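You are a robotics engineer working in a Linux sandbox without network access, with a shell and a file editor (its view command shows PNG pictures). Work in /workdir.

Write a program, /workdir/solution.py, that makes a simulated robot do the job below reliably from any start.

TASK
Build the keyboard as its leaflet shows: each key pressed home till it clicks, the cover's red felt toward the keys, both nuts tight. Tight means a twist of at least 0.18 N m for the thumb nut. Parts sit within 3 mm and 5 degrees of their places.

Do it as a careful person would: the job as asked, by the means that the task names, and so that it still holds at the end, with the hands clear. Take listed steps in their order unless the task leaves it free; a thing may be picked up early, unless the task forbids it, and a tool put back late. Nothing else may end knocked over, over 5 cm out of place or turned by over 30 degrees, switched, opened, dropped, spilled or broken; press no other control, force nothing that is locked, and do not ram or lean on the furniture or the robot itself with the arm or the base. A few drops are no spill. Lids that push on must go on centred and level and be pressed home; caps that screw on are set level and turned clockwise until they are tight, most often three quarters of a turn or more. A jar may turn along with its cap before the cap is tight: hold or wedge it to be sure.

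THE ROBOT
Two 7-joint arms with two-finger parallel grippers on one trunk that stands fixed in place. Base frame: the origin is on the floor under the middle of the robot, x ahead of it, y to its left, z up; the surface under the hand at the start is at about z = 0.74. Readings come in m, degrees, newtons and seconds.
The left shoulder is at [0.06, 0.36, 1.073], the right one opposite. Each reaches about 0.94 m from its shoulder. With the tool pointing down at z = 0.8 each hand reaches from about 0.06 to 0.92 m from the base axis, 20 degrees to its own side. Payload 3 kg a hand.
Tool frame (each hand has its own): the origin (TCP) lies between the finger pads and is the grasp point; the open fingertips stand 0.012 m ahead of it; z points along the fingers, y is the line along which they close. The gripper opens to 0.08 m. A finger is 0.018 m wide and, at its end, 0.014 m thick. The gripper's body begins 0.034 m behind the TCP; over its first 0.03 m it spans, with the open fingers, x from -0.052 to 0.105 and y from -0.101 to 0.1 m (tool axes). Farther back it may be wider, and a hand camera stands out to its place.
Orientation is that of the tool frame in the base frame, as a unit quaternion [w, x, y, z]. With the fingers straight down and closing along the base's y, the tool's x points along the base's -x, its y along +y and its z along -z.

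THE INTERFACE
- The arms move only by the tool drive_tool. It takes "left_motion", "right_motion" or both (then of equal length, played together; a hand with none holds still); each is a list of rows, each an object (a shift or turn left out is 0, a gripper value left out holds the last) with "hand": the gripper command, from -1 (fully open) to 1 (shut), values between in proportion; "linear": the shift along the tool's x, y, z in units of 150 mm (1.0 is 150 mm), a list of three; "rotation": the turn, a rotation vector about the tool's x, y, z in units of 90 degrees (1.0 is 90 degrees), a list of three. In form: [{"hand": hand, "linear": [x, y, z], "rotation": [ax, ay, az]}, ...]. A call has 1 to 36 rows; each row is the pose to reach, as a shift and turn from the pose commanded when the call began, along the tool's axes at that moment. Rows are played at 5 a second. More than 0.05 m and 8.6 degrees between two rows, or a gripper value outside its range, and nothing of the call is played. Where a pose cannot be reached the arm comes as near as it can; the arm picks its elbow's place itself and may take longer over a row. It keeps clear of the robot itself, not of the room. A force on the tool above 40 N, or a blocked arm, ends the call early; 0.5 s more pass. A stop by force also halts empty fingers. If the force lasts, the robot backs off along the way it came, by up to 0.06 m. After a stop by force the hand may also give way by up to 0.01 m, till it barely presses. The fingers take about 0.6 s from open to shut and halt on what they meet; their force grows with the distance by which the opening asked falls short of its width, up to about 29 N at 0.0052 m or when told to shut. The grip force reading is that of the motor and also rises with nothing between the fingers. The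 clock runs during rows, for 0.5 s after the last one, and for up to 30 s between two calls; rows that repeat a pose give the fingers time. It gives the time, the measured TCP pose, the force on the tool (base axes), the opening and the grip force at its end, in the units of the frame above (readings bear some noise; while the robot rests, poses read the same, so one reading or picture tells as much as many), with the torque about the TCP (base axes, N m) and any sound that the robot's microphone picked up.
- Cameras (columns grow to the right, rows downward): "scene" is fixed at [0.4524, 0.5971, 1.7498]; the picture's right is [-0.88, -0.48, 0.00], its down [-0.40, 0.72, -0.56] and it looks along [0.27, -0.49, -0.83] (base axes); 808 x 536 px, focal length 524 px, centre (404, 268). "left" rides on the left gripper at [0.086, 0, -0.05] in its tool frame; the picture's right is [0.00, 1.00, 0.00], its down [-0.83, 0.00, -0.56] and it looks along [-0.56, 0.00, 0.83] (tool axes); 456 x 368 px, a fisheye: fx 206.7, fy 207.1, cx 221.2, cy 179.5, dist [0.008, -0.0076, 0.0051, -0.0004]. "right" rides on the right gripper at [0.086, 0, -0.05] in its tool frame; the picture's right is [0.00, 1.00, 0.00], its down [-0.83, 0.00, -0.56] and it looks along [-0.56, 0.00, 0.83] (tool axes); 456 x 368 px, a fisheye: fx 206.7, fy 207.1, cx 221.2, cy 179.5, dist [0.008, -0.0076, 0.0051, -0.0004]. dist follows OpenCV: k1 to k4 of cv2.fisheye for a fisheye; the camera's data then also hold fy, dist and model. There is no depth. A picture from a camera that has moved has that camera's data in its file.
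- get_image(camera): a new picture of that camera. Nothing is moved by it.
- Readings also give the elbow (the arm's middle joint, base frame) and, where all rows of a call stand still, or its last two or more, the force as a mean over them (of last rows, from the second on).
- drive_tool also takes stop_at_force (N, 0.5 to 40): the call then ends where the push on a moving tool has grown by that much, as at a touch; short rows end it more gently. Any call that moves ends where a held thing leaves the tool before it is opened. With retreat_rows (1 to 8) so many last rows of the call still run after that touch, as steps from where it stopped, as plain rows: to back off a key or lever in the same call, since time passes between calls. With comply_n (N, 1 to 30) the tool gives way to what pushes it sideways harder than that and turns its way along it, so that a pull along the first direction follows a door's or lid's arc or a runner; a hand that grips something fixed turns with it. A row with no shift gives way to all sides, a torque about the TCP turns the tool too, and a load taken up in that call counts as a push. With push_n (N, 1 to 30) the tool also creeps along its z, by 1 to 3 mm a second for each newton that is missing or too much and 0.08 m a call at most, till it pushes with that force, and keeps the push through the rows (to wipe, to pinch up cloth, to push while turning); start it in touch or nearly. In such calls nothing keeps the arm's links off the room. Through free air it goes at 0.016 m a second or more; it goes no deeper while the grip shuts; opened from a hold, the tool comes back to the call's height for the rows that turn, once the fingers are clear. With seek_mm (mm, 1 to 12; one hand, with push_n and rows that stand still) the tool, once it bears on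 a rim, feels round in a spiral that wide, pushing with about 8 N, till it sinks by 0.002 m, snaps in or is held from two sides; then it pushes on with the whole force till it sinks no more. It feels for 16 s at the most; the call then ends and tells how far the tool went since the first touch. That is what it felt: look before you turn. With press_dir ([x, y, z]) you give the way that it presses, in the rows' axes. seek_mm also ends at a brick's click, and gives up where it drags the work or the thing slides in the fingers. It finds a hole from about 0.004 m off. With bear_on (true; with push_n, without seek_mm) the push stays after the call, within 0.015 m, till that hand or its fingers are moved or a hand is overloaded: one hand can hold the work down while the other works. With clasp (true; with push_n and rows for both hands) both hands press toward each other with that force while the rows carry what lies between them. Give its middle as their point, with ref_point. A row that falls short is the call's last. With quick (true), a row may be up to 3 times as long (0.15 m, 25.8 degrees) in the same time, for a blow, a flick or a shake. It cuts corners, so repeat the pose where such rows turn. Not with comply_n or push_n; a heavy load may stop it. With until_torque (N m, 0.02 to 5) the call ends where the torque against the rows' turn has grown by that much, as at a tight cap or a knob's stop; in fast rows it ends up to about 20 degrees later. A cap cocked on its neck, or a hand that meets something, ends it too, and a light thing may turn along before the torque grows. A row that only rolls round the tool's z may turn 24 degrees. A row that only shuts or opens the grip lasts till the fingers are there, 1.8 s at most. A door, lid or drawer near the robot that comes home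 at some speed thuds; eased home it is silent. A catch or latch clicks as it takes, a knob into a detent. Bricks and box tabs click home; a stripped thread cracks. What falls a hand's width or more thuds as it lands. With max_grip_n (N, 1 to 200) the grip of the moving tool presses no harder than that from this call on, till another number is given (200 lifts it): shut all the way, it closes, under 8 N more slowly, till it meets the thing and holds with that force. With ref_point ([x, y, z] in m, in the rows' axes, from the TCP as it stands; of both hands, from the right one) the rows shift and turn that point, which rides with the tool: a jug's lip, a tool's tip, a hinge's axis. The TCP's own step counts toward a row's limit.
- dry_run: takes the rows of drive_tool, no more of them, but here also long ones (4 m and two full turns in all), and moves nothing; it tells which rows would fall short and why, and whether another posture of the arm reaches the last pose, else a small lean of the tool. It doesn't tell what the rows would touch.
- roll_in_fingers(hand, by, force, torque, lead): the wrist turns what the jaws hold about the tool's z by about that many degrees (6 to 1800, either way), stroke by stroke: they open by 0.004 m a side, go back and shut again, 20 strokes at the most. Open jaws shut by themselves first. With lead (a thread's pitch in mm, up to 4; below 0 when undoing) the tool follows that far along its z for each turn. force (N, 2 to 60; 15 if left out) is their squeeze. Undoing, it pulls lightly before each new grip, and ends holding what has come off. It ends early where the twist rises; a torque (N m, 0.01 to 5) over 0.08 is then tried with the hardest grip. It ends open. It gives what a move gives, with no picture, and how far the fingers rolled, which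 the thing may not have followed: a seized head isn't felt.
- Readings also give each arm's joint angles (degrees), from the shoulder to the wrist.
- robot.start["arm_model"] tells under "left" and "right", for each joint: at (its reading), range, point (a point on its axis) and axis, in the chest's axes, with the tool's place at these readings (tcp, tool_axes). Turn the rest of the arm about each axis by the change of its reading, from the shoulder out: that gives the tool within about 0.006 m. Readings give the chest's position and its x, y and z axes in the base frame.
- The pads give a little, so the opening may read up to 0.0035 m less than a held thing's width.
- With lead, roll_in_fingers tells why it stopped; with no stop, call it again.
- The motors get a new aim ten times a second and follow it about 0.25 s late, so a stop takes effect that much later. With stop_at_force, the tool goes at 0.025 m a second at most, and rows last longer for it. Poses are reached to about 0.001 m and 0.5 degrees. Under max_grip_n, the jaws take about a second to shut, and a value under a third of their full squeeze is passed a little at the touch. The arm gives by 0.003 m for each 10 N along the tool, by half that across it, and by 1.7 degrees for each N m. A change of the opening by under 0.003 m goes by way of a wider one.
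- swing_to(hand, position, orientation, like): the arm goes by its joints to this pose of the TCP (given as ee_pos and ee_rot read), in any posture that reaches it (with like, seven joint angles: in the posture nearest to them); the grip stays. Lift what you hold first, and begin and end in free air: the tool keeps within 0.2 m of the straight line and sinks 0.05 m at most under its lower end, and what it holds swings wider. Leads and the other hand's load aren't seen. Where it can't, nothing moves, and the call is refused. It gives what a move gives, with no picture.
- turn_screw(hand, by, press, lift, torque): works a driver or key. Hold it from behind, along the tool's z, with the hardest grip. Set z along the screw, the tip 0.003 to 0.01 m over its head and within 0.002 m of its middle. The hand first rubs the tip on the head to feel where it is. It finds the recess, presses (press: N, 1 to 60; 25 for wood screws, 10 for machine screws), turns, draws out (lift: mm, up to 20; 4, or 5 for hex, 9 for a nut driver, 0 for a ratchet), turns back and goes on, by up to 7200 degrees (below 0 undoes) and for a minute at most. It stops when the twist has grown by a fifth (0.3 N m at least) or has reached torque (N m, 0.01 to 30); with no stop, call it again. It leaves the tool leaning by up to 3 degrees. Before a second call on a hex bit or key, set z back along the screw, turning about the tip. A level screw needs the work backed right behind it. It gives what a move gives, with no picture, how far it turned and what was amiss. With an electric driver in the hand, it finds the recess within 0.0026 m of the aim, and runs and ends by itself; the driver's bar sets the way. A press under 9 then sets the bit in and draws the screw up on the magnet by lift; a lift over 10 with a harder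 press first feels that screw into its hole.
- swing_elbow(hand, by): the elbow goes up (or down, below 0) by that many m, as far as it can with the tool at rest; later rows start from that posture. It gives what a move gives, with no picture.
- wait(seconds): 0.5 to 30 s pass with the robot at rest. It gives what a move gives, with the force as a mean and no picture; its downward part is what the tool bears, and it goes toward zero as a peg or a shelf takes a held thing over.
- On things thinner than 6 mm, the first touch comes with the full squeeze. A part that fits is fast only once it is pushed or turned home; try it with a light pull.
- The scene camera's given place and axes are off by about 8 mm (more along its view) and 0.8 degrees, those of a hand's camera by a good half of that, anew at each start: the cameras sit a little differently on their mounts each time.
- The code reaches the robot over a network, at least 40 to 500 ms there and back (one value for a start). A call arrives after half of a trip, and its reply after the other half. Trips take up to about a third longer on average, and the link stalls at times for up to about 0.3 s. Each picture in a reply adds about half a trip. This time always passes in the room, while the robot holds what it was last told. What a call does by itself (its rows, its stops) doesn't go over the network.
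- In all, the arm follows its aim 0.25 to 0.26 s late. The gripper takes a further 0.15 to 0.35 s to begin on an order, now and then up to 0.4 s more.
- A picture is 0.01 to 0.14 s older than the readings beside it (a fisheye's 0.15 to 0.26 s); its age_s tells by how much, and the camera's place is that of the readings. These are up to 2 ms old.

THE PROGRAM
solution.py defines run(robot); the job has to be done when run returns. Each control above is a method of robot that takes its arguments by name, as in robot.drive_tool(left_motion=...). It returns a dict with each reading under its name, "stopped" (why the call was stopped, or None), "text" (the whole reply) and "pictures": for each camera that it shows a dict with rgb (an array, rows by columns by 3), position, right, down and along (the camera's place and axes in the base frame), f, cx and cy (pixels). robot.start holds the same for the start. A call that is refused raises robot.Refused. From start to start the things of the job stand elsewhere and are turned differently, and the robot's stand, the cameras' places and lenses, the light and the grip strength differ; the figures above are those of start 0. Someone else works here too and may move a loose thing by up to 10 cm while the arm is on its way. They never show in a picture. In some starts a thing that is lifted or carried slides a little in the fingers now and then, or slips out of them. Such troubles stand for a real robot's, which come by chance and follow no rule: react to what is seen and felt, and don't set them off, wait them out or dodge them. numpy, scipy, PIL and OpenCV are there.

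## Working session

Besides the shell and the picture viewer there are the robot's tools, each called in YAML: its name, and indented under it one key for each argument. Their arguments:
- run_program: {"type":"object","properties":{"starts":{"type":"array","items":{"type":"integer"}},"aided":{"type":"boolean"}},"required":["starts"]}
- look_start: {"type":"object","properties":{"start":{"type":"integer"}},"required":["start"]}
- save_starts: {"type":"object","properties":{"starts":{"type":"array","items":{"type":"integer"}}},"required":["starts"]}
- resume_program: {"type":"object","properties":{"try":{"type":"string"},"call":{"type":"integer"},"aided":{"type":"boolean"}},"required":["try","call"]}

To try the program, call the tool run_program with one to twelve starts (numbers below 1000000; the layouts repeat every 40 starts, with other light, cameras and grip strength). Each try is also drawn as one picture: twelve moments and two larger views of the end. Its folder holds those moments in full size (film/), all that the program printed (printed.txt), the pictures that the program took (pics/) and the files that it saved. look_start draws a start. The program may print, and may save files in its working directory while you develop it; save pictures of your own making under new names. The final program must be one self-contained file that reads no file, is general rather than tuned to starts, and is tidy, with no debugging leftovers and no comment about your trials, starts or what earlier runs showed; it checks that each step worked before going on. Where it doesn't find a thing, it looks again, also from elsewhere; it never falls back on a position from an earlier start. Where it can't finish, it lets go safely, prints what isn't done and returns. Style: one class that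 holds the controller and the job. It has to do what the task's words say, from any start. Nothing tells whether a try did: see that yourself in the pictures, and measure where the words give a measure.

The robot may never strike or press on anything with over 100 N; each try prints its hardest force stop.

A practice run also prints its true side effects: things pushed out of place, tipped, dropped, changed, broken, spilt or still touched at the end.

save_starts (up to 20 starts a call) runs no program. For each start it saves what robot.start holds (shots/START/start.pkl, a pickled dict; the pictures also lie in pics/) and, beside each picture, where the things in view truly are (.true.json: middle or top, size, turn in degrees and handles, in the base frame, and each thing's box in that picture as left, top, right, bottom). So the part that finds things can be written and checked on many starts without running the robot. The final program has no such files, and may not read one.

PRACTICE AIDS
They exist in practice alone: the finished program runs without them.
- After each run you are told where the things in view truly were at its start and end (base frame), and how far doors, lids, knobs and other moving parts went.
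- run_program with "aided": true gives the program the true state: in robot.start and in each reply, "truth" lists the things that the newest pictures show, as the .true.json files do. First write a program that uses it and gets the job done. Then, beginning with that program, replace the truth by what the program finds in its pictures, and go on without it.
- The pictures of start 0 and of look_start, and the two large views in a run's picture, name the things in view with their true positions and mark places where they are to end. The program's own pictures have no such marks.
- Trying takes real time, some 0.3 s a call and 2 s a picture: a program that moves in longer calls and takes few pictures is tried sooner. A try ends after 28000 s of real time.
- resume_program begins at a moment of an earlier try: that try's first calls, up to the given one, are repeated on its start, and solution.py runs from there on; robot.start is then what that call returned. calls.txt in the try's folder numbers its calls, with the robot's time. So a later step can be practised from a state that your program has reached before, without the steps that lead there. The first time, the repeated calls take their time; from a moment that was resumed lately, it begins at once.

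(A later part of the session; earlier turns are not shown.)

```bash
cd /workdir; cat src/i_job.py | tail -n +331
```

```text
        if not -3 * MM < self.width(hand) - grips.width[move.index] < 1.5 * MM:
            self.open_to(hand, move.opening)
            self.rise(hand, move.lift)
            raise Setback(f"the fingers did not get the {part.name} squarely")
        self.forget(part)
        miss = inverse(tool) @ self.tool(hand)
        pose = inverse(grips.pose[move.index] @ shift(miss[:3, 3] * [1, 0, 1]) @ turn(Y, turn_of(miss)[1]))
        self.held = Record(hand=hand, name=part.name, width=self.width(hand), pose=pose, gripped=pose)
        self.rise(hand, move.lift)
        self.sight_load()

    def let_go(self, spare, pose):
        """Opens the fingers on the held part, which from then on counts as lying at a pose."""
        held, self.held = self.held, None
        self.open_to(held.hand, held.width + spare)
        part = Record(name=held.name, pose=pose, inside=0.8, inspected=False, rivals={}, score=0)
        self.loose.append(part)
        return part

    def set_down(self, goal, posed):
        """Lets the held part down till it stands as posed, from where it is to come to rest at goal."""
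        held = self.held
        self.travel(held.hand, shift(30 * MM * Z) @ posed @ inverse(held.pose))
        self.sight_load()
        self.glide(held.hand, shift(12 * MM * Z) @ posed @ inverse(held.pose))
        self.feel(held.hand, -16 * MM * Z, 2, pace=1.2 * MM, slow_for=10 * MM)
        part = self.let_go(10 * MM, goal)
        lift = way_out(self.chart(part), held.hand, self.tool(held.hand), self.width(held.hand), KINDS[part.name].shape, goal)
        self.rise(held.hand, 55 * MM * Z if lift is None else lift)

    def put_aside(self):
        """Sets the held part down on the nearest free spot, whichever way it can."""
        held, scene = self.held, Record(chart=self.chart())
        grip, near = inverse(held.pose), self.tool(held.hand)[:3, 3]
        rests = RESTS[KINDS[held.name].family] + [(rest, 0) for rest in (turn(X, 90), turn(X, -90), turn(X, 180))]
        for rest, slack in rests:
            goals, tools, costs = set_down_options(scene, held.name, held.hand, rest, slack, [grip], held.width, near)
            if (rest @ grip)[2, 2] < -0.45 and costs.min(initial=np.inf) < np.inf:
                return self.set_down(goals[costs.argmin()], tools[costs.argmin(), 0] @ held.pose)
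        raise Setback(f"no place to set the {held.name} down")

    def nudge(self, part):
        """Pushes a part a little way toward where it can be gripped."""
        push = best_push(Record(chart=self.chart(part)), part.name, part.pose)
        if push is None:
            raise Setback(f"no way to get at the {part.name}")
        self.travel(push.hand, shift(push.lift) @ push.tool)
        tool = self.confirm(push.hand, part) @ push.tool
        self.open_to(push.hand, push.opening)
        self.align(push.hand, shift(push.lift) @ tool, 1.2 * MM)
        part.inspected = False
        if not self.feel(push.hand, -push.lift, 4):
            self.align(push.hand, tool, 0.8 * MM)
            self.feel(push.hand, push.stroke, 6, pace=4 * MM)
            self.feel(push.hand, -3 * MM * push.way, 6)
            part.pose = push.outcome if push.length <= LONGEST_PUSH else shift(LONGEST_PUSH * push.way) @ part.pose
        self.rise(push.hand, push.lift)

    def carry_on(self, part, seat, direct=True):
        """Makes one move with a part; says whether it is now held ready for its seat."""
        move = self.choose_move(part, seat, direct)
        if move is None:
            self.nudge(part)
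            return False
        self.pick(part, move)
        if move.goal is not None:
            self.set_down(move.goal, move.release @ inverse(grips_of(part.name).pose[move.index]))
        return move.goal is None

    # ------------------------------------------------------------ putting a part in its place

    def seat_pose(self, seat):
        """The tool's pose with the held part in its seat."""
        held, grip = self.held, inverse(self.held.pose)
        if held.name == "nut":
            spin = seat_options(Record(chart=self.chart()), "nut", self.case @ seat, grip[None], np.array([held.width]))[held.hand][1][0]
            seat = seat @ turn(Z, spin)
        return self.case @ seat @ grip

    def sink(self, hand, target):
        """Lets the tool down gently to a pose, yielding to what guides it, till it is there or stuck."""
        offset = target[:3, 3] - self.tool(hand)[:3, 3]
        for _ in range(5):
            before = self.tool(hand)[2, 3]
            stopped = self.feel(hand, offset, 3, pace=max(0.7 * MM, -offset[2] / 30), slow_for=1)
            force, left = np.array(self.state[f"{hand}_wrist_force"]) * [1, 1, 0], self.tool(hand)[2, 3] - target[2, 3]
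            if not stopped or left < 0.5 * MM or before - self.tool(hand)[2, 3] < 0.4 * MM:
                return
            offset = -left * Z
            if np.linalg.norm(force) > 1.5:
                self.drive(hand, self.rows(hand, [shift(0.7 * MM * unit(force)) @ self.tool(hand)]))

    def lower_in(self, seat):
        """Lowers the held part over its pins or studs, as far as the fingers can go with it."""
        held, hand = self.held, self.held.hand
        entry, caught = ENTRY[KINDS[held.name].family]
        hover = shift(max(entry + 9 * MM, 24 * MM) * Z)
        self.travel(hand, hover @ self.seat_pose(seat))
        for step in SEARCH_STEPS:
            for _ in range(2):
                self.sight_seat(self.sight_load())
                part = inverse(self.case) @ self.tool(hand) @ held.pose
                spin = turn(Z, heading(part[:3, 0]) if held.name == "nut" else 0)
                target = self.case @ shift(step) @ seat @ spin @ inverse(held.pose)
                if np.less(gap(self.tool(hand), hover @ target), (5 * MM, 3)).all():
                    break
                self.glide(hand, hover @ target)
            lift = release_height(self.chart(), target[None], held.width)[0]
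            if lift > caught + 0.4 * MM:
                raise Setback(f"the {held.name} sits too deep in the fingers")
            over = shift((entry + 3 * MM) * Z) @ target
            self.align(hand, hover @ target, 1.5 * MM)
            if not self.feel(hand, over[:3, 3] - self.tool(hand)[:3, 3], 3, pace=1.5 * MM, slow_for=8 * MM):
                self.align(hand, over, 0.7 * MM)
                self.sink(hand, shift(lift * Z) @ target)
            if step.any() and held.name in ("nut", "cover") and self.tool(hand)[2, 3] - target[2, 3] > caught:
                self.drive(hand, [{}] * 2, push_n=6, seek_mm=3, press_dir=(-self.tool(hand)[2, :3]).tolist())
            height = self.tool(hand)[2, 3] - target[2, 3]
            if height < max(lift + 0.4 * MM, caught):
                return target
            if abs(height - entry) < 4 * MM and height - entry > 0.8 * MM:
                held.gripped = shift((entry - height) * self.tool(hand)[2, :3]) @ held.pose
            self.glide(hand, hover @ target)
        raise Setback(f"the {held.name} does not go into its place")

    def press(self, name, seat):
        """Presses a key or the cover down with the shut fingers; gives how far above its seat it stays."""
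        chart, options = self.chart(), []
        top = KINDS[name].shape.corners[:, 2].max()
        places = {"white": ((0, -4), (-30, -4)), "black": ((-2, 0),), "cover": ((0, 0),)}[KINDS[name].family]
        for (rank, place), yaw, pitch, hand in itertools.product(enumerate(places), (0, 180, 90, -90), PITCHES[:7], SIDE):
            tip = np.array([9 * np.sign(-pitch), 0, 12.4]) * MM
            tool = (self.case @ seat @ shift([place[0] * MM, place[1] * MM, top]) @ turn(Z, yaw)
                    @ POINTING_DOWN @ turn(Y, pitch) @ shift(-tip))
            distance, degrees = gap(tool, self.tool(hand))
            options.append((arm_strain(hand, tool[None])[0] + abs(pitch) / 16 + 2 * rank + 3 * (yaw % 180 > 0)
                            + distance / 0.15 + degrees / 90, hand, tool))
        for cost, hand, tool in sorted(options, key=lambda option: option[0]):
            if cost < np.inf and room(chart, (shift(2 * MM * Z) @ tool)[None], 0)[0] > 0.5 * MM:
                self.open_to(hand, 0)
                self.travel(hand, shift(14 * MM * Z) @ tool)
                touched = self.feel(hand, -19 * MM * Z, 7, pace=1.2 * MM, slow_for=9 * MM)
                height = self.tool(hand)[2, 3] - tool[2, 3]
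                self.rise(hand, 30 * MM * Z)
                return height if touched else np.inf
        raise Setback(f"no way to press the {name}")

    def turning_range(self, hand, axis):
        """How far the tool can go round a stud from where it is: clockwise and back, in degrees."""
        chart, tool, limits = self.chart(), self.tool(hand), []
        for way in (-1, 1):
            spins = way * np.arange(0, 331, 10)
            tools = np.array([shift(axis) @ turn(Z, spin) @ shift(-axis) @ tool for spin in spins])
            good = (arm_strain(hand, tools) < np.inf) & (room(chart, tools, 34 * MM) > 0) & (abs(wrist_roll(hand, tools)) < 125)
            limits.append(spins[max(np.argmin(np.append(good[1:], False)), 0)])
        return limits

    def swing(self, hand, axis, degrees, pace, lead=0.0, **options):
        """Turns the tool about an upright axis; says whether it was stopped."""
        spins = np.linspace(0, degrees, 2 + int(abs(degrees) / pace))[1:]
        poses = [shift(axis + lead * spin / 360 * Z) @ turn(Z, spin) @ shift(-axis) @ self.tool(hand) for spin in spins]
        return self.drive(hand, self.rows(hand, poses), **options)

    def screw_down(self, seat):
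        """Turns the held nut clockwise, stroke by stroke, till it is tight."""
        held, hand, turned, snug = self.held, self.held.hand, 0, False
        axis, start = (self.case @ seat)[:3, 3], self.tool(hand)
        low, high = self.turning_range(hand, axis)
        low, high = max(low, min(high - 170, 0)), min(high, max(low + 170, 0))
        low, spin = max(low, high - 170), 0
        self.open_to(hand, 0, max_grip_n=12)
        while turned < 9 * 360:
            before = self.tool(hand)
            if snug:
                stopped = self.swing(hand, axis, max(low - spin, -70), 2, until_torque=TIGHT)
            else:
                stopped = self.swing(hand, axis, low - spin, 16, THREAD_PITCH, quick=True, until_torque=0.1)
            stroke = wrap(upright_yaw(before) - upright_yaw(self.tool(hand)))
            turned, spin, self.held = turned + stroke, spin - stroke, None
            self.open_to(hand, held.width + 8 * MM)
            if stopped and snug:
                return turned
            snug = snug or stopped
            self.swing(hand, axis, high - spin, 22, quick=True)
            spin = high
            self.align(hand, shift(axis - THREAD_PITCH * turned / 360 * Z) @ turn(Z, spin) @ shift(-axis) @ start, 0.6 * MM)
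            self.open_to(hand, 0, max_grip_n=200 if snug else 12)
        raise Setback("the nut does not get tight")

    def install(self, name, seat):
        """Puts the held part in its place and makes sure that it is home."""
        hand = self.held.hand
        self.lower_in(seat)
        if name == "nut":
            self.screw_down(seat)
            self.rise(hand, 45 * MM * Z)
            return
        part = self.let_go(RELEASE, self.case @ seat)
        self.rise(hand, 18 * MM * Z)
        if abs(self.press(name, seat)) > 1.2 * MM:
            raise Setback(f"the {name} is not home")
        self.forget(part)

    # ------------------------------------------------------------ the job

    def next_part(self, name):
        """The loose part that is most likely of the named kind, looked at closely."""
        def doubt(part):
            margin = part.score - part.rivals[name].score if name in part.rivals else 0.3 * (part.name != name)
            return (margin * (1 if part.inspected else 0.2) + 0.001 * (part.name != name),
                    np.linalg.norm(part.pose[:3, 3] - self.case[:3, 3]))

        while True:
            parts = [part for part in self.loose if KINDS[part.name].family == KINDS[name].family]
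            if not parts:
                raise Setback(f"no {name} was found")
            part = min(parts, key=doubt)
            if part.inspected:
                part.name, part.pose = name, part.rivals[name].pose if part.name != name else part.pose
                return part
            self.inspect(part)

    def hemmed_in(self):
        """The parts behind the case that could not be fetched once the keys before them are in."""
        found = []
        for part in self.loose:
            if carry(inverse(self.case), part.pose[:3, 3])[0] > 0.08:
                index = max(i for i, (name, _) in enumerate(STEPS) if name == part.name)
                scene = Record(chart=self.chart(part, STEPS[:index]), thorough=False)
                if next(good_moves(scene, part.name, part.pose, self.case @ STEPS[index][1]), None) is None:
                    found.append((part, self.case @ STEPS[index][1]))
        return found

    def recover(self, setback):
        """Gets back to a state from which the job can go on."""
        print(f"Setback: {setback}")
        try:
            if self.held:
                self.put_aside()
            self.look_for_missing(rounds=1)
        except Setback as another:
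            print(f"Setback: {another}")

    def make_room(self):
        """Brings the parts that are hard to get at into the open while the case is still empty."""
        for attempt in range(14):
            parts = self.hemmed_in()
            if not parts:
                return
            part, seat = parts[attempt // 3 % len(parts)]
            try:
                self.inspect(part)
                self.carry_on(part, seat, direct=False)
            except Setback as setback:
                self.recover(setback)

    def do_step(self, name, seat):
        for _ in range(16):
            try:
                if self.carry_on(self.next_part(name), self.case @ seat):
                    self.install(name, seat)
                    self.seated.append((name, seat))
                    return
            except Setback as setback:
                self.recover(setback)
        raise Setback(f"gave up on the {name}")

    def build(self):
        try:
            self.find_case()
            self.survey()
            self.look_for_missing(rounds=2)
            self.make_room()
            for name, seat in STEPS:
                self.do_step(name, seat)
        except Setback as setback:
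            print(f"Stopped: {setback}. Not done: {', '.join(name for name, _ in STEPS[len(self.seated):])}.")
        for hand in SIDE:
            self.park(hand)


def run(robot):
    Builder(robot).build()
```

```bash
cd /workdir; cat src/g_reach.py src/h_plan.py
```

```text
# ---------------------------------------------------------------- where a hand can go

SIDE = {"left": 1, "right": -1}
SHOULDERS = {hand: np.array([0.06, 0.36 * side, 1.073]) for hand, side in SIDE.items()}
POINTING_DOWN = turn(Y, 180)
OPEN = 80 * MM
EYE = np.array([86, 0, -50]) * MM
CHART_CORNER, CHART_CELLS = np.array([0.15, -0.85]), (1050, 1700)
BODY_POINTS = np.vstack([solid(*HAND_BODY, spacing=12 * MM).points, *HAND_BODY,
                         box([1], range(-96, 97, 12), [-35])])
FINGER_POINTS = np.vstack([solid(*fingers(0)[2:], spacing=5 * MM).points, *fingers(0)[2:],
                           box((-4, 4), (5, 9), [12.4])])


def wrist_of(hand, tools):
    """Where the wrist joint lies for tool poses (n x 4 x 4), with the elbow upright."""
    along = tools[:, :3, 2]
    flange = tools[:, :3, 3] - 0.2072 * along - SHOULDERS[hand]
    return flange - 0.088 * unit(flange - along * np.sum(flange * along, axis=1, keepdims=True))


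def arm_strain(hand, tools):
    """How awkward tool poses are for an arm: 0 at ease, infinite out of reach."""
    wrist, along = wrist_of(hand, tools), tools[:, :3, 2]
    span = np.linalg.norm(wrist, axis=1)
    forearm = np.arcsin(wrist[:, 2] / span) - np.arccos(np.clip((span ** 2 + 0.0476) / (0.7856 * span), -1, 1))
    bend = wrap(np.degrees(forearm - np.arctan2(along[:, 2], np.sum(along * unit(wrist * [1, 1, 0]), axis=1))) - 12)
    roll = abs(wrist_roll(hand, tools))
    strain = (ramp(span, 0.68, 0.715) + 2 * ramp(bend, 20, -25) + ramp(roll, 100, 150)
              + ramp(-SIDE[hand] * tools[:, 1, 3], 0, 0.25))
    possible = (span < 0.716) & (span > 0.25) & (bend > -26) & (roll < 152)
    return np.where(possible & (wrist[:, 2] + SHOULDERS[hand][2] > CASE_Z + 0.08), strain, np.inf)


def upright_yaw(tools):
    """The heading of tools once their lean is taken out; 0 with the camera toward the robot."""
    x, z = tools[..., :3, 0], tools[..., :3, 2]
    level = x[..., :2] + z[..., :2] * x[..., 2:] / (1 - z[..., 2:])
    return np.degrees(np.arctan2(-level[..., 1], -level[..., 0]))


def wrist_roll(hand, tools):
    """The last joint's angle from the middle of its range, as a turn about the vertical."""
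    offset = tools[..., :3, 3] - 0.2 * tools[..., :3, 2] - SHOULDERS[hand]
    return wrap(upright_yaw(tools) - np.degrees(np.arctan2(offset[..., 1], offset[..., 0])) + 45 * SIDE[hand])


def between(hand, start, end, shares):
    """Tool poses on the way from one to another, turning the way that the wrist allows."""
    leans = [turn_of(turn_onto(-Z, pose[:3, 2])) for pose in (start, end)]
    first, sweep = upright_yaw(start), wrap(upright_yaw(end) - upright_yaw(start))
    sweep += 360 * round((wrist_roll(hand, end) - wrist_roll(hand, start) - sweep) / 360)
    return np.array([shift(start[:3, 3] + s * (end[:3, 3] - start[:3, 3])) @ turn(leans[0] + s * (leans[1] - leans[0]))
                     @ turn(Z, first + s * sweep) @ POINTING_DOWN for s in shares])


def draw_heights(members):
    """A chart (1 mm cells) of the heights of the table and of (solid, pose) members on it."""
    heights = np.full(CHART_CELLS, TABLE_Z, np.float32)
    for shape, pose in members:
        if not np.array_equal(getattr(shape, "drawn_at", None), pose):
            placed = assembled([(shape, pose)])
            low, high = (np.clip((end(placed.corners[:, :2], axis=0) - CHART_CORNER) / MM + more, 0, CHART_CELLS).astype(int)
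                         for end, more in ((np.min, 0), (np.max, 2)))
            cells = np.dstack(np.mgrid[low[0]:high[0], low[1]:high[1]]) * MM + CHART_CORNER
            shape.drawn_at, shape.area = pose.copy(), np.s_[low[0]:high[0], low[1]:high[1]]
            shape.drawn = np.array([top_of(placed, row) for row in cells]).reshape(cells.shape[:2])
        heights[shape.area] = np.maximum(heights[shape.area], shape.drawn)
    return heights


def height_at(heights, points):
    cells = np.clip(((points[..., :2] - CHART_CORNER) / MM + 0.5).astype(int), 0, np.array(CHART_CELLS) - 1)
    return heights[cells[..., 0], cells[..., 1]]


def make_chart(heights, case):
    """What the hand must keep off: heights, also widened for its fingers and for its body."""
    near, wide = (cv2.dilate(heights, cv2.getStructuringElement(cv2.MORPH_ELLIPSE, (n, n))) for n in (3, 13))
    return Record(heights=heights, near=near, wide=wide, case=case)


def stand_distance(case, points):
    """How far points are from the ledge and the leaflets that lean back over it."""
    x = (points - case[:3, 3]) @ case[:3, 0] - LEDGE_X
    z = points[..., 2] - case[2, 3]
    return np.maximum(np.maximum(-x, LEDGE_Z[0] - z), (z - LEDGE_Z[1]) * 0.54 - x * 0.84)


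def place_points(tools, points):
    return points @ tools[:, :3, :3].transpose(0, 2, 1) + tools[:, None, :3, 3]


def hand_points(tools, opening):
    """Points on the fingers and on the body of the hand, for each tool pose."""
    finger = place_points(tools, FINGER_POINTS * [1, 0, 1])
    aside = (FINGER_POINTS[:, 1] + np.reshape(opening, (-1, 1)) / 2)[..., None] * tools[:, None, :3, 1]
    return np.hstack([finger + aside, finger - aside]), place_points(tools, BODY_POINTS)


def room(chart, tools, opening, load=None):
    """How far the hand, and the points of its load, stay above or off everything at tool poses."""
    finger, body = hand_points(tools, opening)
    groups = [(finger, chart.near, 0), (body, chart.wide, 2 * MM)]
    if load is not None:
        groups.append((place_points(tools, load), chart.near, 0))
    return np.min([np.minimum(points[..., 2] - height_at(heights, points), stand_distance(chart.case, points))
                   .min(axis=1, initial=1) - margin for points, heights, margin in groups], axis=0)


def room_from(shape, pose, tools, opening):
    """How far the hand stays off one solid."""
    points = np.hstack(hand_points(inverse(pose) @ tools, opening))
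    return distance_to(shape, points.reshape(-1, 3)).reshape(points.shape[:2]).min(axis=1, initial=1)


def way_points(hand, start, end, cell=12 * MM):
    distance, degrees = gap(start, end)
    count = 2 + int(max(distance / cell, degrees / 6, abs(wrist_roll(hand, end) - wrist_roll(hand, start)) / 6))
    return between(hand, start, end, np.linspace(0, 1, count))


def find_route(chart, hand, start, end, opening, load=None):
    """Corners of a free way between two tool poses, or None."""
    ends = np.array([start, end])
    needed = np.clip(room(chart, ends, opening, load).min() - 2 * MM, -5 * MM, 8 * MM)

    def raised(pose, height, back):
        local = carry(inverse(chart.case), pose[:3, 3])
        return shift(max(height - pose[2, 3], 0) * Z - np.clip(local[0], 0, back) * chart.case[:3, 0]) @ pose

    for height, back in ((0, 0), (0.84, 0), (0.84, 0.05), (0.88, 0.05), (0.82, 0.12), (0.92, 0.12), (1.0, 0.2)):
        corners = [start, raised(start, height, back), raised(end, height, back), end]
        legs = [way_points(hand, a, b) for a, b in zip(corners, corners[1:])]
        middle = legs[1][2:-2] if height == 0 else legs[1]
        if (room(chart, np.concatenate(legs), opening, load).min() >= needed
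                and room(chart, middle, opening, load).min(initial=1) >= 10 * MM):
            return [b for a, b in zip(corners, corners[1:]) if a is not b and not np.allclose(a, b)] or [end]
    return None


@functools.cache
def camera_stances(distance):
    """Tool poses that have the origin in the upper part of the picture, and how awkward each is."""
    found = []
    for yaw, pitch, ahead, aside in itertools.product(range(0, 360, 15), (0, 12, -12, 24, -24), (26, 10), (0, 22, -22)):
        look = (turn(Y, -ahead) @ turn(X, aside))[:3, 2]
        found.append((turn(Z, yaw) @ POINTING_DOWN @ turn(Y, pitch) @ shift(-EYE - distance * look),
                      abs(pitch) / 40 + abs(aside) / 40))
    return [np.array(column) for column in zip(*found)]


def view_options(chart, hand, start, point, toward, distance, yaw=None):
    """Yields costs and tool poses for looking at a point from about the direction toward."""
    tools, costs = camera_stances(distance)
    tools = shift(point) @ tools
    eyes = place_points(tools, EYE[None])[:, 0]
    costs = (costs + arm_strain(hand, tools) + np.degrees(np.arccos(np.clip(unit(eyes - point) @ unit(toward), -1, 1))) / 12
             + abs(wrist_roll(hand, tools) - wrist_roll(hand, start)) / 120
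             + (0 if yaw is None else abs(wrap(upright_yaw(tools) - yaw)) / 20))
    for i in np.argsort(costs)[:300]:
        sight = point + np.outer(np.linspace(0.15, 1, 20), eyes[i] - point)
        if (costs[i] < np.inf and room(chart, tools[[i]], OPEN)[0] > 18 * MM and stand_distance(chart.case, sight).min() > 8 * MM
                and (sight[:, 2] > height_at(chart.wide, sight)).all()):
            yield costs[i], tools[i]


# ---------------------------------------------------------------- grips and what to do with them

PITCHES = [0] + [sign * pitch for pitch in (8, 16, 24, 31, 38, 43, 48, 58) for sign in (1, -1)]
DEPTHS = {"white": (4.2, 5.5, 10, 14), "black": (5.5, 10, 16), "cover": (8,), "nut": (6.5, 9.5)}
LEAST_ROOM, RELEASE = 1.2 * MM, 7 * MM
LONGEST_PUSH, PUSH_GAP = 55 * MM, 4 * MM
TWISTS = (25, -25, 45, -45, 60, -60)

# How a part may be set down on its way, and how far from that it may lean and still fall into it.
RESTS = {"white": [(np.eye(4), 0), (turn(Y, -90), 0)],
         "black": [(np.eye(4), 0), (np.eye(4), 14), (turn(X, 90), 0)],
         "cover": [(np.eye(4), 0)],
         "nut": [(np.eye(4), 0), (np.eye(4), 16), (turn(Y, 90), 0), (turn(Y, 90), 8)]}


@functools.cache
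def grips_of(name):
    """All grips of a kind of part: the tool's pose in the part's axes, and how good each is."""
    kind, found = KINDS[name], []
    pad = box(np.linspace(-9, 9, 13), [0], np.linspace(-7, 12.4, 14))
    for axis, sides, place, size in kind.holds:
        width = size @ axis
        for side, flip, pitch, depth in itertools.product(sides, (1, -1), PITCHES, DEPTHS[kind.family]):
            pose = np.eye(4)
            pose[:3, :3] = np.array([np.cross(flip * axis, -side), flip * axis, -side]).T
            pose = pose @ turn(Y, pitch)
            offsets = carry(pose, pad)
            level = offsets @ side - (offsets @ side).min()
            touching = level <= depth * MM
            pose[:3, 3] = (place - offsets[touching].mean(axis=0)
                           + side * (abs(size @ side) / 2 - depth * MM + level[touching].mean()))
            lever = np.linalg.norm((place - kind.middle) * (1 - axis) * (1 - abs(side)))
            cost = (lever / (0.2 * kind.size.max()) + abs(pitch) / 40 + 12 / touching.sum() + (depth < 5)
                    + 2 * (width > 0.07))
            final = (side[2] > 0.9 and abs(pitch) < 35 and width < 0.07 and (lever < 26 * MM or name == "cover")
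                     and (depth > 14 or kind.family != "black"))
            found.append((pose, width, cost, place, final, depth - 18 * abs(np.sin(np.radians(pitch))) > 1.5))
    pose, width, cost, place, final, deep = map(np.array, zip(*found))
    keep = np.concatenate([room_from(kind.shape, np.eye(4), pose[i:i + 100], width[i:i + 100] + 2 * MM) > 0
                           for i in range(0, len(pose), 100)])
    return Record(pose=pose[keep], width=width[keep], cost=cost[keep], place=place[keep], final=final[keep],
                  deep=deep[keep])


def alike_poses(name, pose):
    """The poses in which a part would look and fit the same."""
    if name == "nut":
        level = pose @ turn(Z, heading(pose[2, :2]))
        return [level @ turn(Z, spin) for spin in range(0, 180, 15)]
    return [pose, pose @ turn(Z, 180)] if name == "no-notch key" else [pose]


def way_out(chart, hand, tool, opening, shape, pose):
    """The shift that takes the hand well clear of a part and of all else, or None."""
    shares = np.array([0.05, 0.1, 0.2, 0.35, 0.5, 0.75, 1])
    for wanted, slant in itertools.product((14 * MM, 5 * MM), (0, 0.2, 0.45, 0.8)):
        offset = unit(Z - slant * chart.case[:3, 0]) * 55 * MM
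        tools = np.array([shift(offset * share) @ tool for share in shares])
        if ((room(chart, tools, opening) > np.maximum(LEAST_ROOM, wanted * shares ** 2)).all()
                and arm_strain(hand, tools).max() < np.inf and room_from(shape, pose, tools, opening).min() > 0):
            return offset
    return None


def pick_options(scene, name, pose, twists=(0,)):
    """The ways to grip a part where it lies, cheapest first.

    With a twist, the fingers come down askew and turn the part into line as they shut.
    """
    kind, grips, options = KINDS[name], grips_of(name), []
    for alike, twist in itertools.product(alike_poses(name, pose), twists):
        tools = alike @ grips.pose
        index = np.flatnonzero((abs(tools[:, 2, 1]) < 0.62) & (tools[:, 2, 2] < -0.45) & (grips.deep | (not twist)))
        tools, pivots = tools[index], carry(alike, grips.place[index])
        slope = np.arcsin(tools[:, 2, 1])
        excess = np.clip(slope, -0.17, 0.17) - slope
        change = np.tile(np.eye(4), (len(index), 1, 1))
        change[:, :3, :3] = turn(Z, twist)[:3, :3] @ Rotation.from_rotvec(
            unit(np.cross(tools[:, :3, 1], Z)) * excess[:, None]).as_matrix()
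        change[:, :3, 3] = pivots - np.einsum("nij,nj->ni", change[:, :3, :3], pivots)
        tools = change @ tools
        strains = {hand: arm_strain(hand, tools) for hand in SIDE}
        waiting = np.minimum(*strains.values()) < np.inf
        for spare, penalty in ((80 * MM, 3),) if twist else ((16 * MM, 0), (10 * MM, 0.3), (5.5 * MM, 1)):
            chosen = np.flatnonzero(waiting)
            openings = np.minimum(grips.width[index[chosen]] + spare, OPEN)
            free = room(scene.chart, tools[chosen], openings) > LEAST_ROOM
            if twist:
                free[free] = room_from(kind.shape, alike, tools[chosen[free]], OPEN) > 2 * MM
            waiting[chosen[free]] = False
            for i, opening in zip(chosen[free], openings[free]):
                if twist and not sweeps_freely(scene.chart, kind, alike, pivots[i], twist):
                    continue
                cost = grips.cost[index[i]] + penalty + abs(twist) / 30 + 4 * abs(excess[i]) + 1 + tools[i, 2, 2]
                options += [Record(hand=hand, index=index[i], tool=tools[i], opening=opening, part=alike,
                                   twist=twist, square=not twist and abs(excess[i]) < 0.04, cost=cost + strain[i])
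                            for hand, strain in strains.items()
                            if strain[i] < np.inf]
    return sorted(options, key=lambda option: option.cost)


def sweeps_freely(chart, kind, pose, pivot, twist):
    swings = np.array([shift(pivot) @ turn(Z, twist * share) @ shift(-pivot) @ pose for share in (0.25, 0.5, 0.75, 1)])
    points = place_points(swings, kind.shape.points)
    return (points[..., 2] - height_at(chart.heights, points)).min() > -4 * MM


def release_height(chart, tools, widths):
    """How far above its seat a part must be let go for the fingers to stay off its neighbours."""
    return np.maximum(0.6 * MM - np.minimum(*(room(chart, tools, widths + s) for s in (0, RELEASE + MM))), 0)


def seat_options(scene, name, seat, grips, widths):
    """For each hand, the cost of seating a part with each grip, and the turn of a round part."""
    spins = range(0, 360, 15) if name == "nut" else [0]
    highest = {"nut": 0, "cover": 12}.get(name, 6.5) * MM
    costs = {hand: [] for hand in SIDE}
    for spin in spins:
        tools = seat @ turn(Z, spin) @ grips
        lift = release_height(scene.chart, tools, widths)
        for hand in SIDE:
            strain = np.maximum(arm_strain(hand, tools), arm_strain(hand, shift(35 * MM * Z) @ tools))
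            if name == "nut":
                strain = strain + np.minimum(sum(arm_strain(hand, seat @ turn(Z, spin + s) @ grips) for s in (30, -30)), 5)
            costs[hand].append(np.where(lift <= highest, strain + lift / (8 * MM), np.inf))
    return {hand: (np.min(cost, axis=0), np.array(spins)[np.argmin(cost, axis=0)]) for hand, cost in costs.items()}


def free_spots(scene, near, radius):
    """Level, empty places to set a part down, the handiest first."""
    chart = scene.chart
    spots = carry(chart.case, plan_grid(np.array([-0.14, 0.02, 0]), 0.18, 0.45, 20 * MM).reshape(-1, 3))
    around = np.vstack([drum(0, 0, radius / MM * share, [0], sides=40) for share in np.linspace(0.1, 1, 8)])
    heights = height_at(chart.wide, spots[:, None] + around)
    spots[:, 2] = height_at(chart.heights, spots)
    level = (heights.max(axis=1) < spots[:, 2] + MM) & (heights.min(axis=1) > spots[:, 2] - MM) & (spots[:, 2] < BOARD_Z + MM)
    spots = spots[level]
    costs = (np.linalg.norm(spots - near, axis=1) / 0.3
             + np.min([abs(np.linalg.norm((spots - s)[:, :2], axis=1) - 0.57) for s in SHOULDERS.values()], axis=0) / 0.08)
    chosen = []
    for spot in spots[np.argsort(costs)]:
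        if len(chosen) < 6 and all(np.linalg.norm(spot - other) > 0.08 for other in chosen):
            chosen.append(spot)
    return chosen


def set_down_options(scene, name, hand, rest, slack, grips, widths, near):
    """Poses in which a part can come to rest on a face, and for each grip the tool's pose and cost."""
    kind = KINDS[name]
    corners = carry(rest, kind.shape.corners)
    lying, radius = shift(-corners[:, 2].min() * Z) @ rest, np.linalg.norm(corners[:, :2], axis=1).max()
    holds = []
    for grip in grips:
        tool = rest @ grip
        eased = turn(tool[:3, 1], -slack * np.sign(tool[2, 0])) @ rest
        holds.append(shift(-carry(eased, kind.shape.corners)[:, 2].min() * Z) @ eased @ grip)
    places = np.array([shift(spot) @ turn(Z, yaw) for spot in free_spots(scene, near, max(radius + 4 * MM, 0.04))
                       for yaw in range(0, 360, 30)]).reshape(-1, 4, 4)
    tools = (places[:, None] @ np.array(holds)).reshape(-1, 4, 4)
    costs = arm_strain(hand, tools) + 1 + tools[:, 2, 2] + np.linalg.norm(tools[:, :3, 3] - near, axis=1) / 0.3
    chosen = np.flatnonzero(costs < np.inf)
    openings = np.minimum(np.tile(widths, len(places))[chosen] + 10 * MM, OPEN)
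    costs[chosen[room(scene.chart, tools[chosen], openings) < LEAST_ROOM]] = np.inf
    return places @ lying, tools.reshape(-1, len(grips), 4, 4), costs.reshape(-1, len(grips))


def moves_toward(scene, name, pose, seat, rests, twists=(0,), direct=True):
    """Yields moves that bring a part nearer to its seat, the best first.

    A move is a pick with a goal: the seat itself, or a place from where the part can go on,
    resting in one of the ways that come earlier in rests.
    """
    grips, options = grips_of(name), pick_options(scene, name, pose, twists)
    final = [option for option in options if direct and option.square and grips.final[option.index]]
    if final:
        index = sorted({option.index for option in final})
        seating = seat_options(scene, name, seat, grips.pose[index], grips.width[index])
        costs = [option.cost + seating[option.hand][0][index.index(option.index)] for option in final]
        for i in np.argsort(costs)[:8]:
            if costs[i] < np.inf:
                option = final[i]
                spin = seating[option.hand][1][index.index(option.index)]
                yield Record(**{**vars(option), "cost": costs[i]}, goal=None, carries=1,
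                             release=seat @ turn(Z, spin) @ grips.pose[option.index])
    for count, (rest, slack) in enumerate(rests):
        held, candidates, found = rest @ grips.pose, [], []
        fitting = (held[:, 2, 2] < -0.45) & (abs(held[:, 2, 1]) < 0.2) & (abs(held[:, 2, 0]) * 45 >= slack)
        for hand in SIDE:
            usable = {option.index: option for option in options[::-1] if option.hand == hand and fitting[option.index]}
            usable = sorted(usable.values(), key=lambda option: option.cost + 2 * held[option.index, 2, 2])[:30]
            if usable:
                index = [option.index for option in usable]
                goals, tools, costs = set_down_options(scene, name, hand, rest, slack, grips.pose[index],
                                                       grips.width[index], pose[:3, 3])
                costs = costs + [option.cost for option in usable]
                candidates += [Record(**{**vars(usable[row.argmin()]), "cost": row.min()}, goal=goal, release=tool[row.argmin()])
                               for goal, tool, row in zip(goals, tools, costs) if row.min() < np.inf]
        earlier = [other for other in rests[:count] if not np.allclose(other[0], rest)]
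        for move in sorted(candidates, key=lambda candidate: candidate.cost)[:12]:
            onward = next(moves_toward(scene, name, move.goal, seat, earlier), None)
            if onward:
                move.cost, move.carries = move.cost + onward.cost, onward.carries + 1
                found.append(move)
            if len(found) == (3 if scene.thorough else 1):
                break
        yield from sorted(found, key=lambda move: move.cost)


def good_moves(scene, name, pose, seat, direct=True):
    """Yields the moves that the hand can also get to and away from, the best first."""
    for twists in ((0,), TWISTS):
        for move in moves_toward(scene, name, pose, seat, RESTS[KINDS[name].family], twists, direct):
            move.lift = way_out(scene.chart, move.hand, move.tool, move.opening, KINDS[name].shape, move.part)
            if move.lift is not None:
                yield move


# ---------------------------------------------------------------- pushing a part to where it can be gripped

def pushes_of(chart, kind, pose):
    """Yields pushes against a part's ends and sides, each with the pose that should come of it."""
    points, middle = carry(pose, kind.shape.points), carry(pose, kind.middle)
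    long = unit(pose[:3, 0] * [1, 1, 0]) if kind.family != "nut" else chart.case[:3, 0]
    half = np.ptp(points @ long) / 2
    across, ends = np.cross(Z, long), (0,) if kind.family == "nut" else (0, half - 12 * MM, 12 * MM - half)
    choices = [(sign * long, 0, (30, 55, 90, 140, 200)) for sign in (1, -1)]
    choices += [(sign * across, end, (18, 30, 45)) for sign in (1, -1) for end in ends]
    for way, end, lengths in choices:
        aside = np.cross(Z, way)
        faces = points[abs((points - middle - end * long) @ aside) < 14 * MM]
        faces = faces[faces @ way < (faces @ way).min() + 2 * MM]
        contact = (faces.min(axis=0) + faces.max(axis=0)) / 2 * [1, 1, 0] + faces[:, 2].max() * Z
        topples = contact[2] - points[:, 2].min() > 1.6 * np.ptp(points @ way)
        for length in () if topples else np.array(lengths) * MM:
            if end:
                pivot = middle - 0.42 * half ** 2 / end * long
                degrees = np.degrees(np.arctan(length / ((pivot - contact) @ aside)))
                steps = [shift(pivot) @ turn(Z, degrees * s) @ shift(-pivot) @ pose for s in np.linspace(0, 1, 8)]
            else:
                steps = [shift(way * length * s) @ pose for s in np.linspace(0, 1, 8)]
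            swept = place_points(np.array(steps), kind.shape.points)
            clearance = (swept[..., 2] - height_at(chart.heights, swept)).min(axis=1)
            if clearance.min() < min(clearance[0], 0) - 3 * MM:
                break
            yield Record(way=way, contact=contact, length=length, outcome=steps[-1])


@functools.cache
def pusher_poses():
    """Tool poses and openings that put a fingertip before a top edge at the origin, to push along x."""
    found = []
    for yaw, skew, pitch, side in itertools.product(range(0, 360, 90), (0, 13, -13), PITCHES[:-2], (0, 1, -1)):
        tool, opening = turn(Z, yaw + skew) @ POINTING_DOWN @ turn(Y, pitch), abs(side) * OPEN
        tips = carry(tool, np.vstack([(FINGER_POINTS + opening / 2 * Y) * [1, s, 1] for s in (1, -1) if s * side >= 0]))
        for dip, offset in itertools.product((9, 5), (0, 6, -6)):
            low = tips[tips[:, 2] < tips[:, 2].min() + (dip + 1) * MM]
            tip = [low[:, 0].max(), low[low[:, 0] > low[:, 0].max() - 4 * MM, 1].mean(), low[:, 2].min()]
            found.append((shift(np.array([-PUSH_GAP / MM, offset, -dip]) * MM - tip) @ tool, opening,
                          abs(pitch) / 40 + abs(skew) / 10 + abs(side) + (dip < 6) + abs(offset) / 8))
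    return [np.array(column) for column in zip(*found)]


def place_pusher(chart, kind, pose, push):
    """Gives a push the best hand, opening and starting pose; says whether there is any."""
    tools, openings, costs = pusher_poses()
    tools = shift(push.contact) @ turn(Z, heading(push.way)) @ tools
    push.stroke = push.way * (min(push.length, LONGEST_PUSH) + PUSH_GAP)
    strains = {hand: np.maximum(arm_strain(hand, tools), arm_strain(hand, shift(push.stroke) @ tools)) for hand in SIDE}
    costs = costs + np.minimum(*strains.values())
    palm_free = stand_distance(chart.case, place_points(tools, np.vstack(HAND_BODY))).min(axis=1) > 0
    for order in np.array_split(np.argsort(np.where(palm_free, costs, np.inf))[:np.sum(palm_free & (costs < np.inf))], 8):
        for share in (0, 1, 0.75, 0.5, 0.25):
            order = order[room(chart, shift(push.stroke * share) @ tools[order], openings[order]) > LEAST_ROOM]
        for i in order[:12]:
            push.hand, push.tool, push.opening = min(SIDE, key=lambda hand: strains[hand][i]), tools[i], openings[i]
            push.lift = way_out(chart, push.hand, push.tool, push.opening, kind.shape, pose)
            if push.lift is not None:
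                return True
    return False


def best_push(scene, name, pose):
    """The first of a few short pushes after which a part should be free to grip, or None."""
    kind, chart, waiting, tried = KINDS[name], scene.chart, [], []

    def offer(start, earlier):
        for push in pushes_of(chart, kind, start):
            push.start, push.series = start, earlier + [push]
            push.rank = (sum(1 + each.length / 0.12 for each in push.series)
                         + 6 * ramp(carry(inverse(chart.case), push.outcome[:3, 3])[0], 0.05, 0.19))
            waiting.append(push)
        waiting.sort(key=lambda push: -push.rank)

    offer(pose, [])
    while waiting and len(tried) < 45:
        push = waiting.pop()
        known = any(np.less(gap(push.outcome, other), (10 * MM, 6)).all() for other in tried)
        if not known and place_pusher(chart, kind, push.start, push):
            tried.append(push.outcome)
            outcome = settle(kind, push.outcome, chart.heights)
            if len(pick_options(scene, name, outcome, (0, 45, -45))) >= 4:
                return push.series[0]
            if len(push.series) < 3:
                offer(outcome, push.series)
    return None
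```

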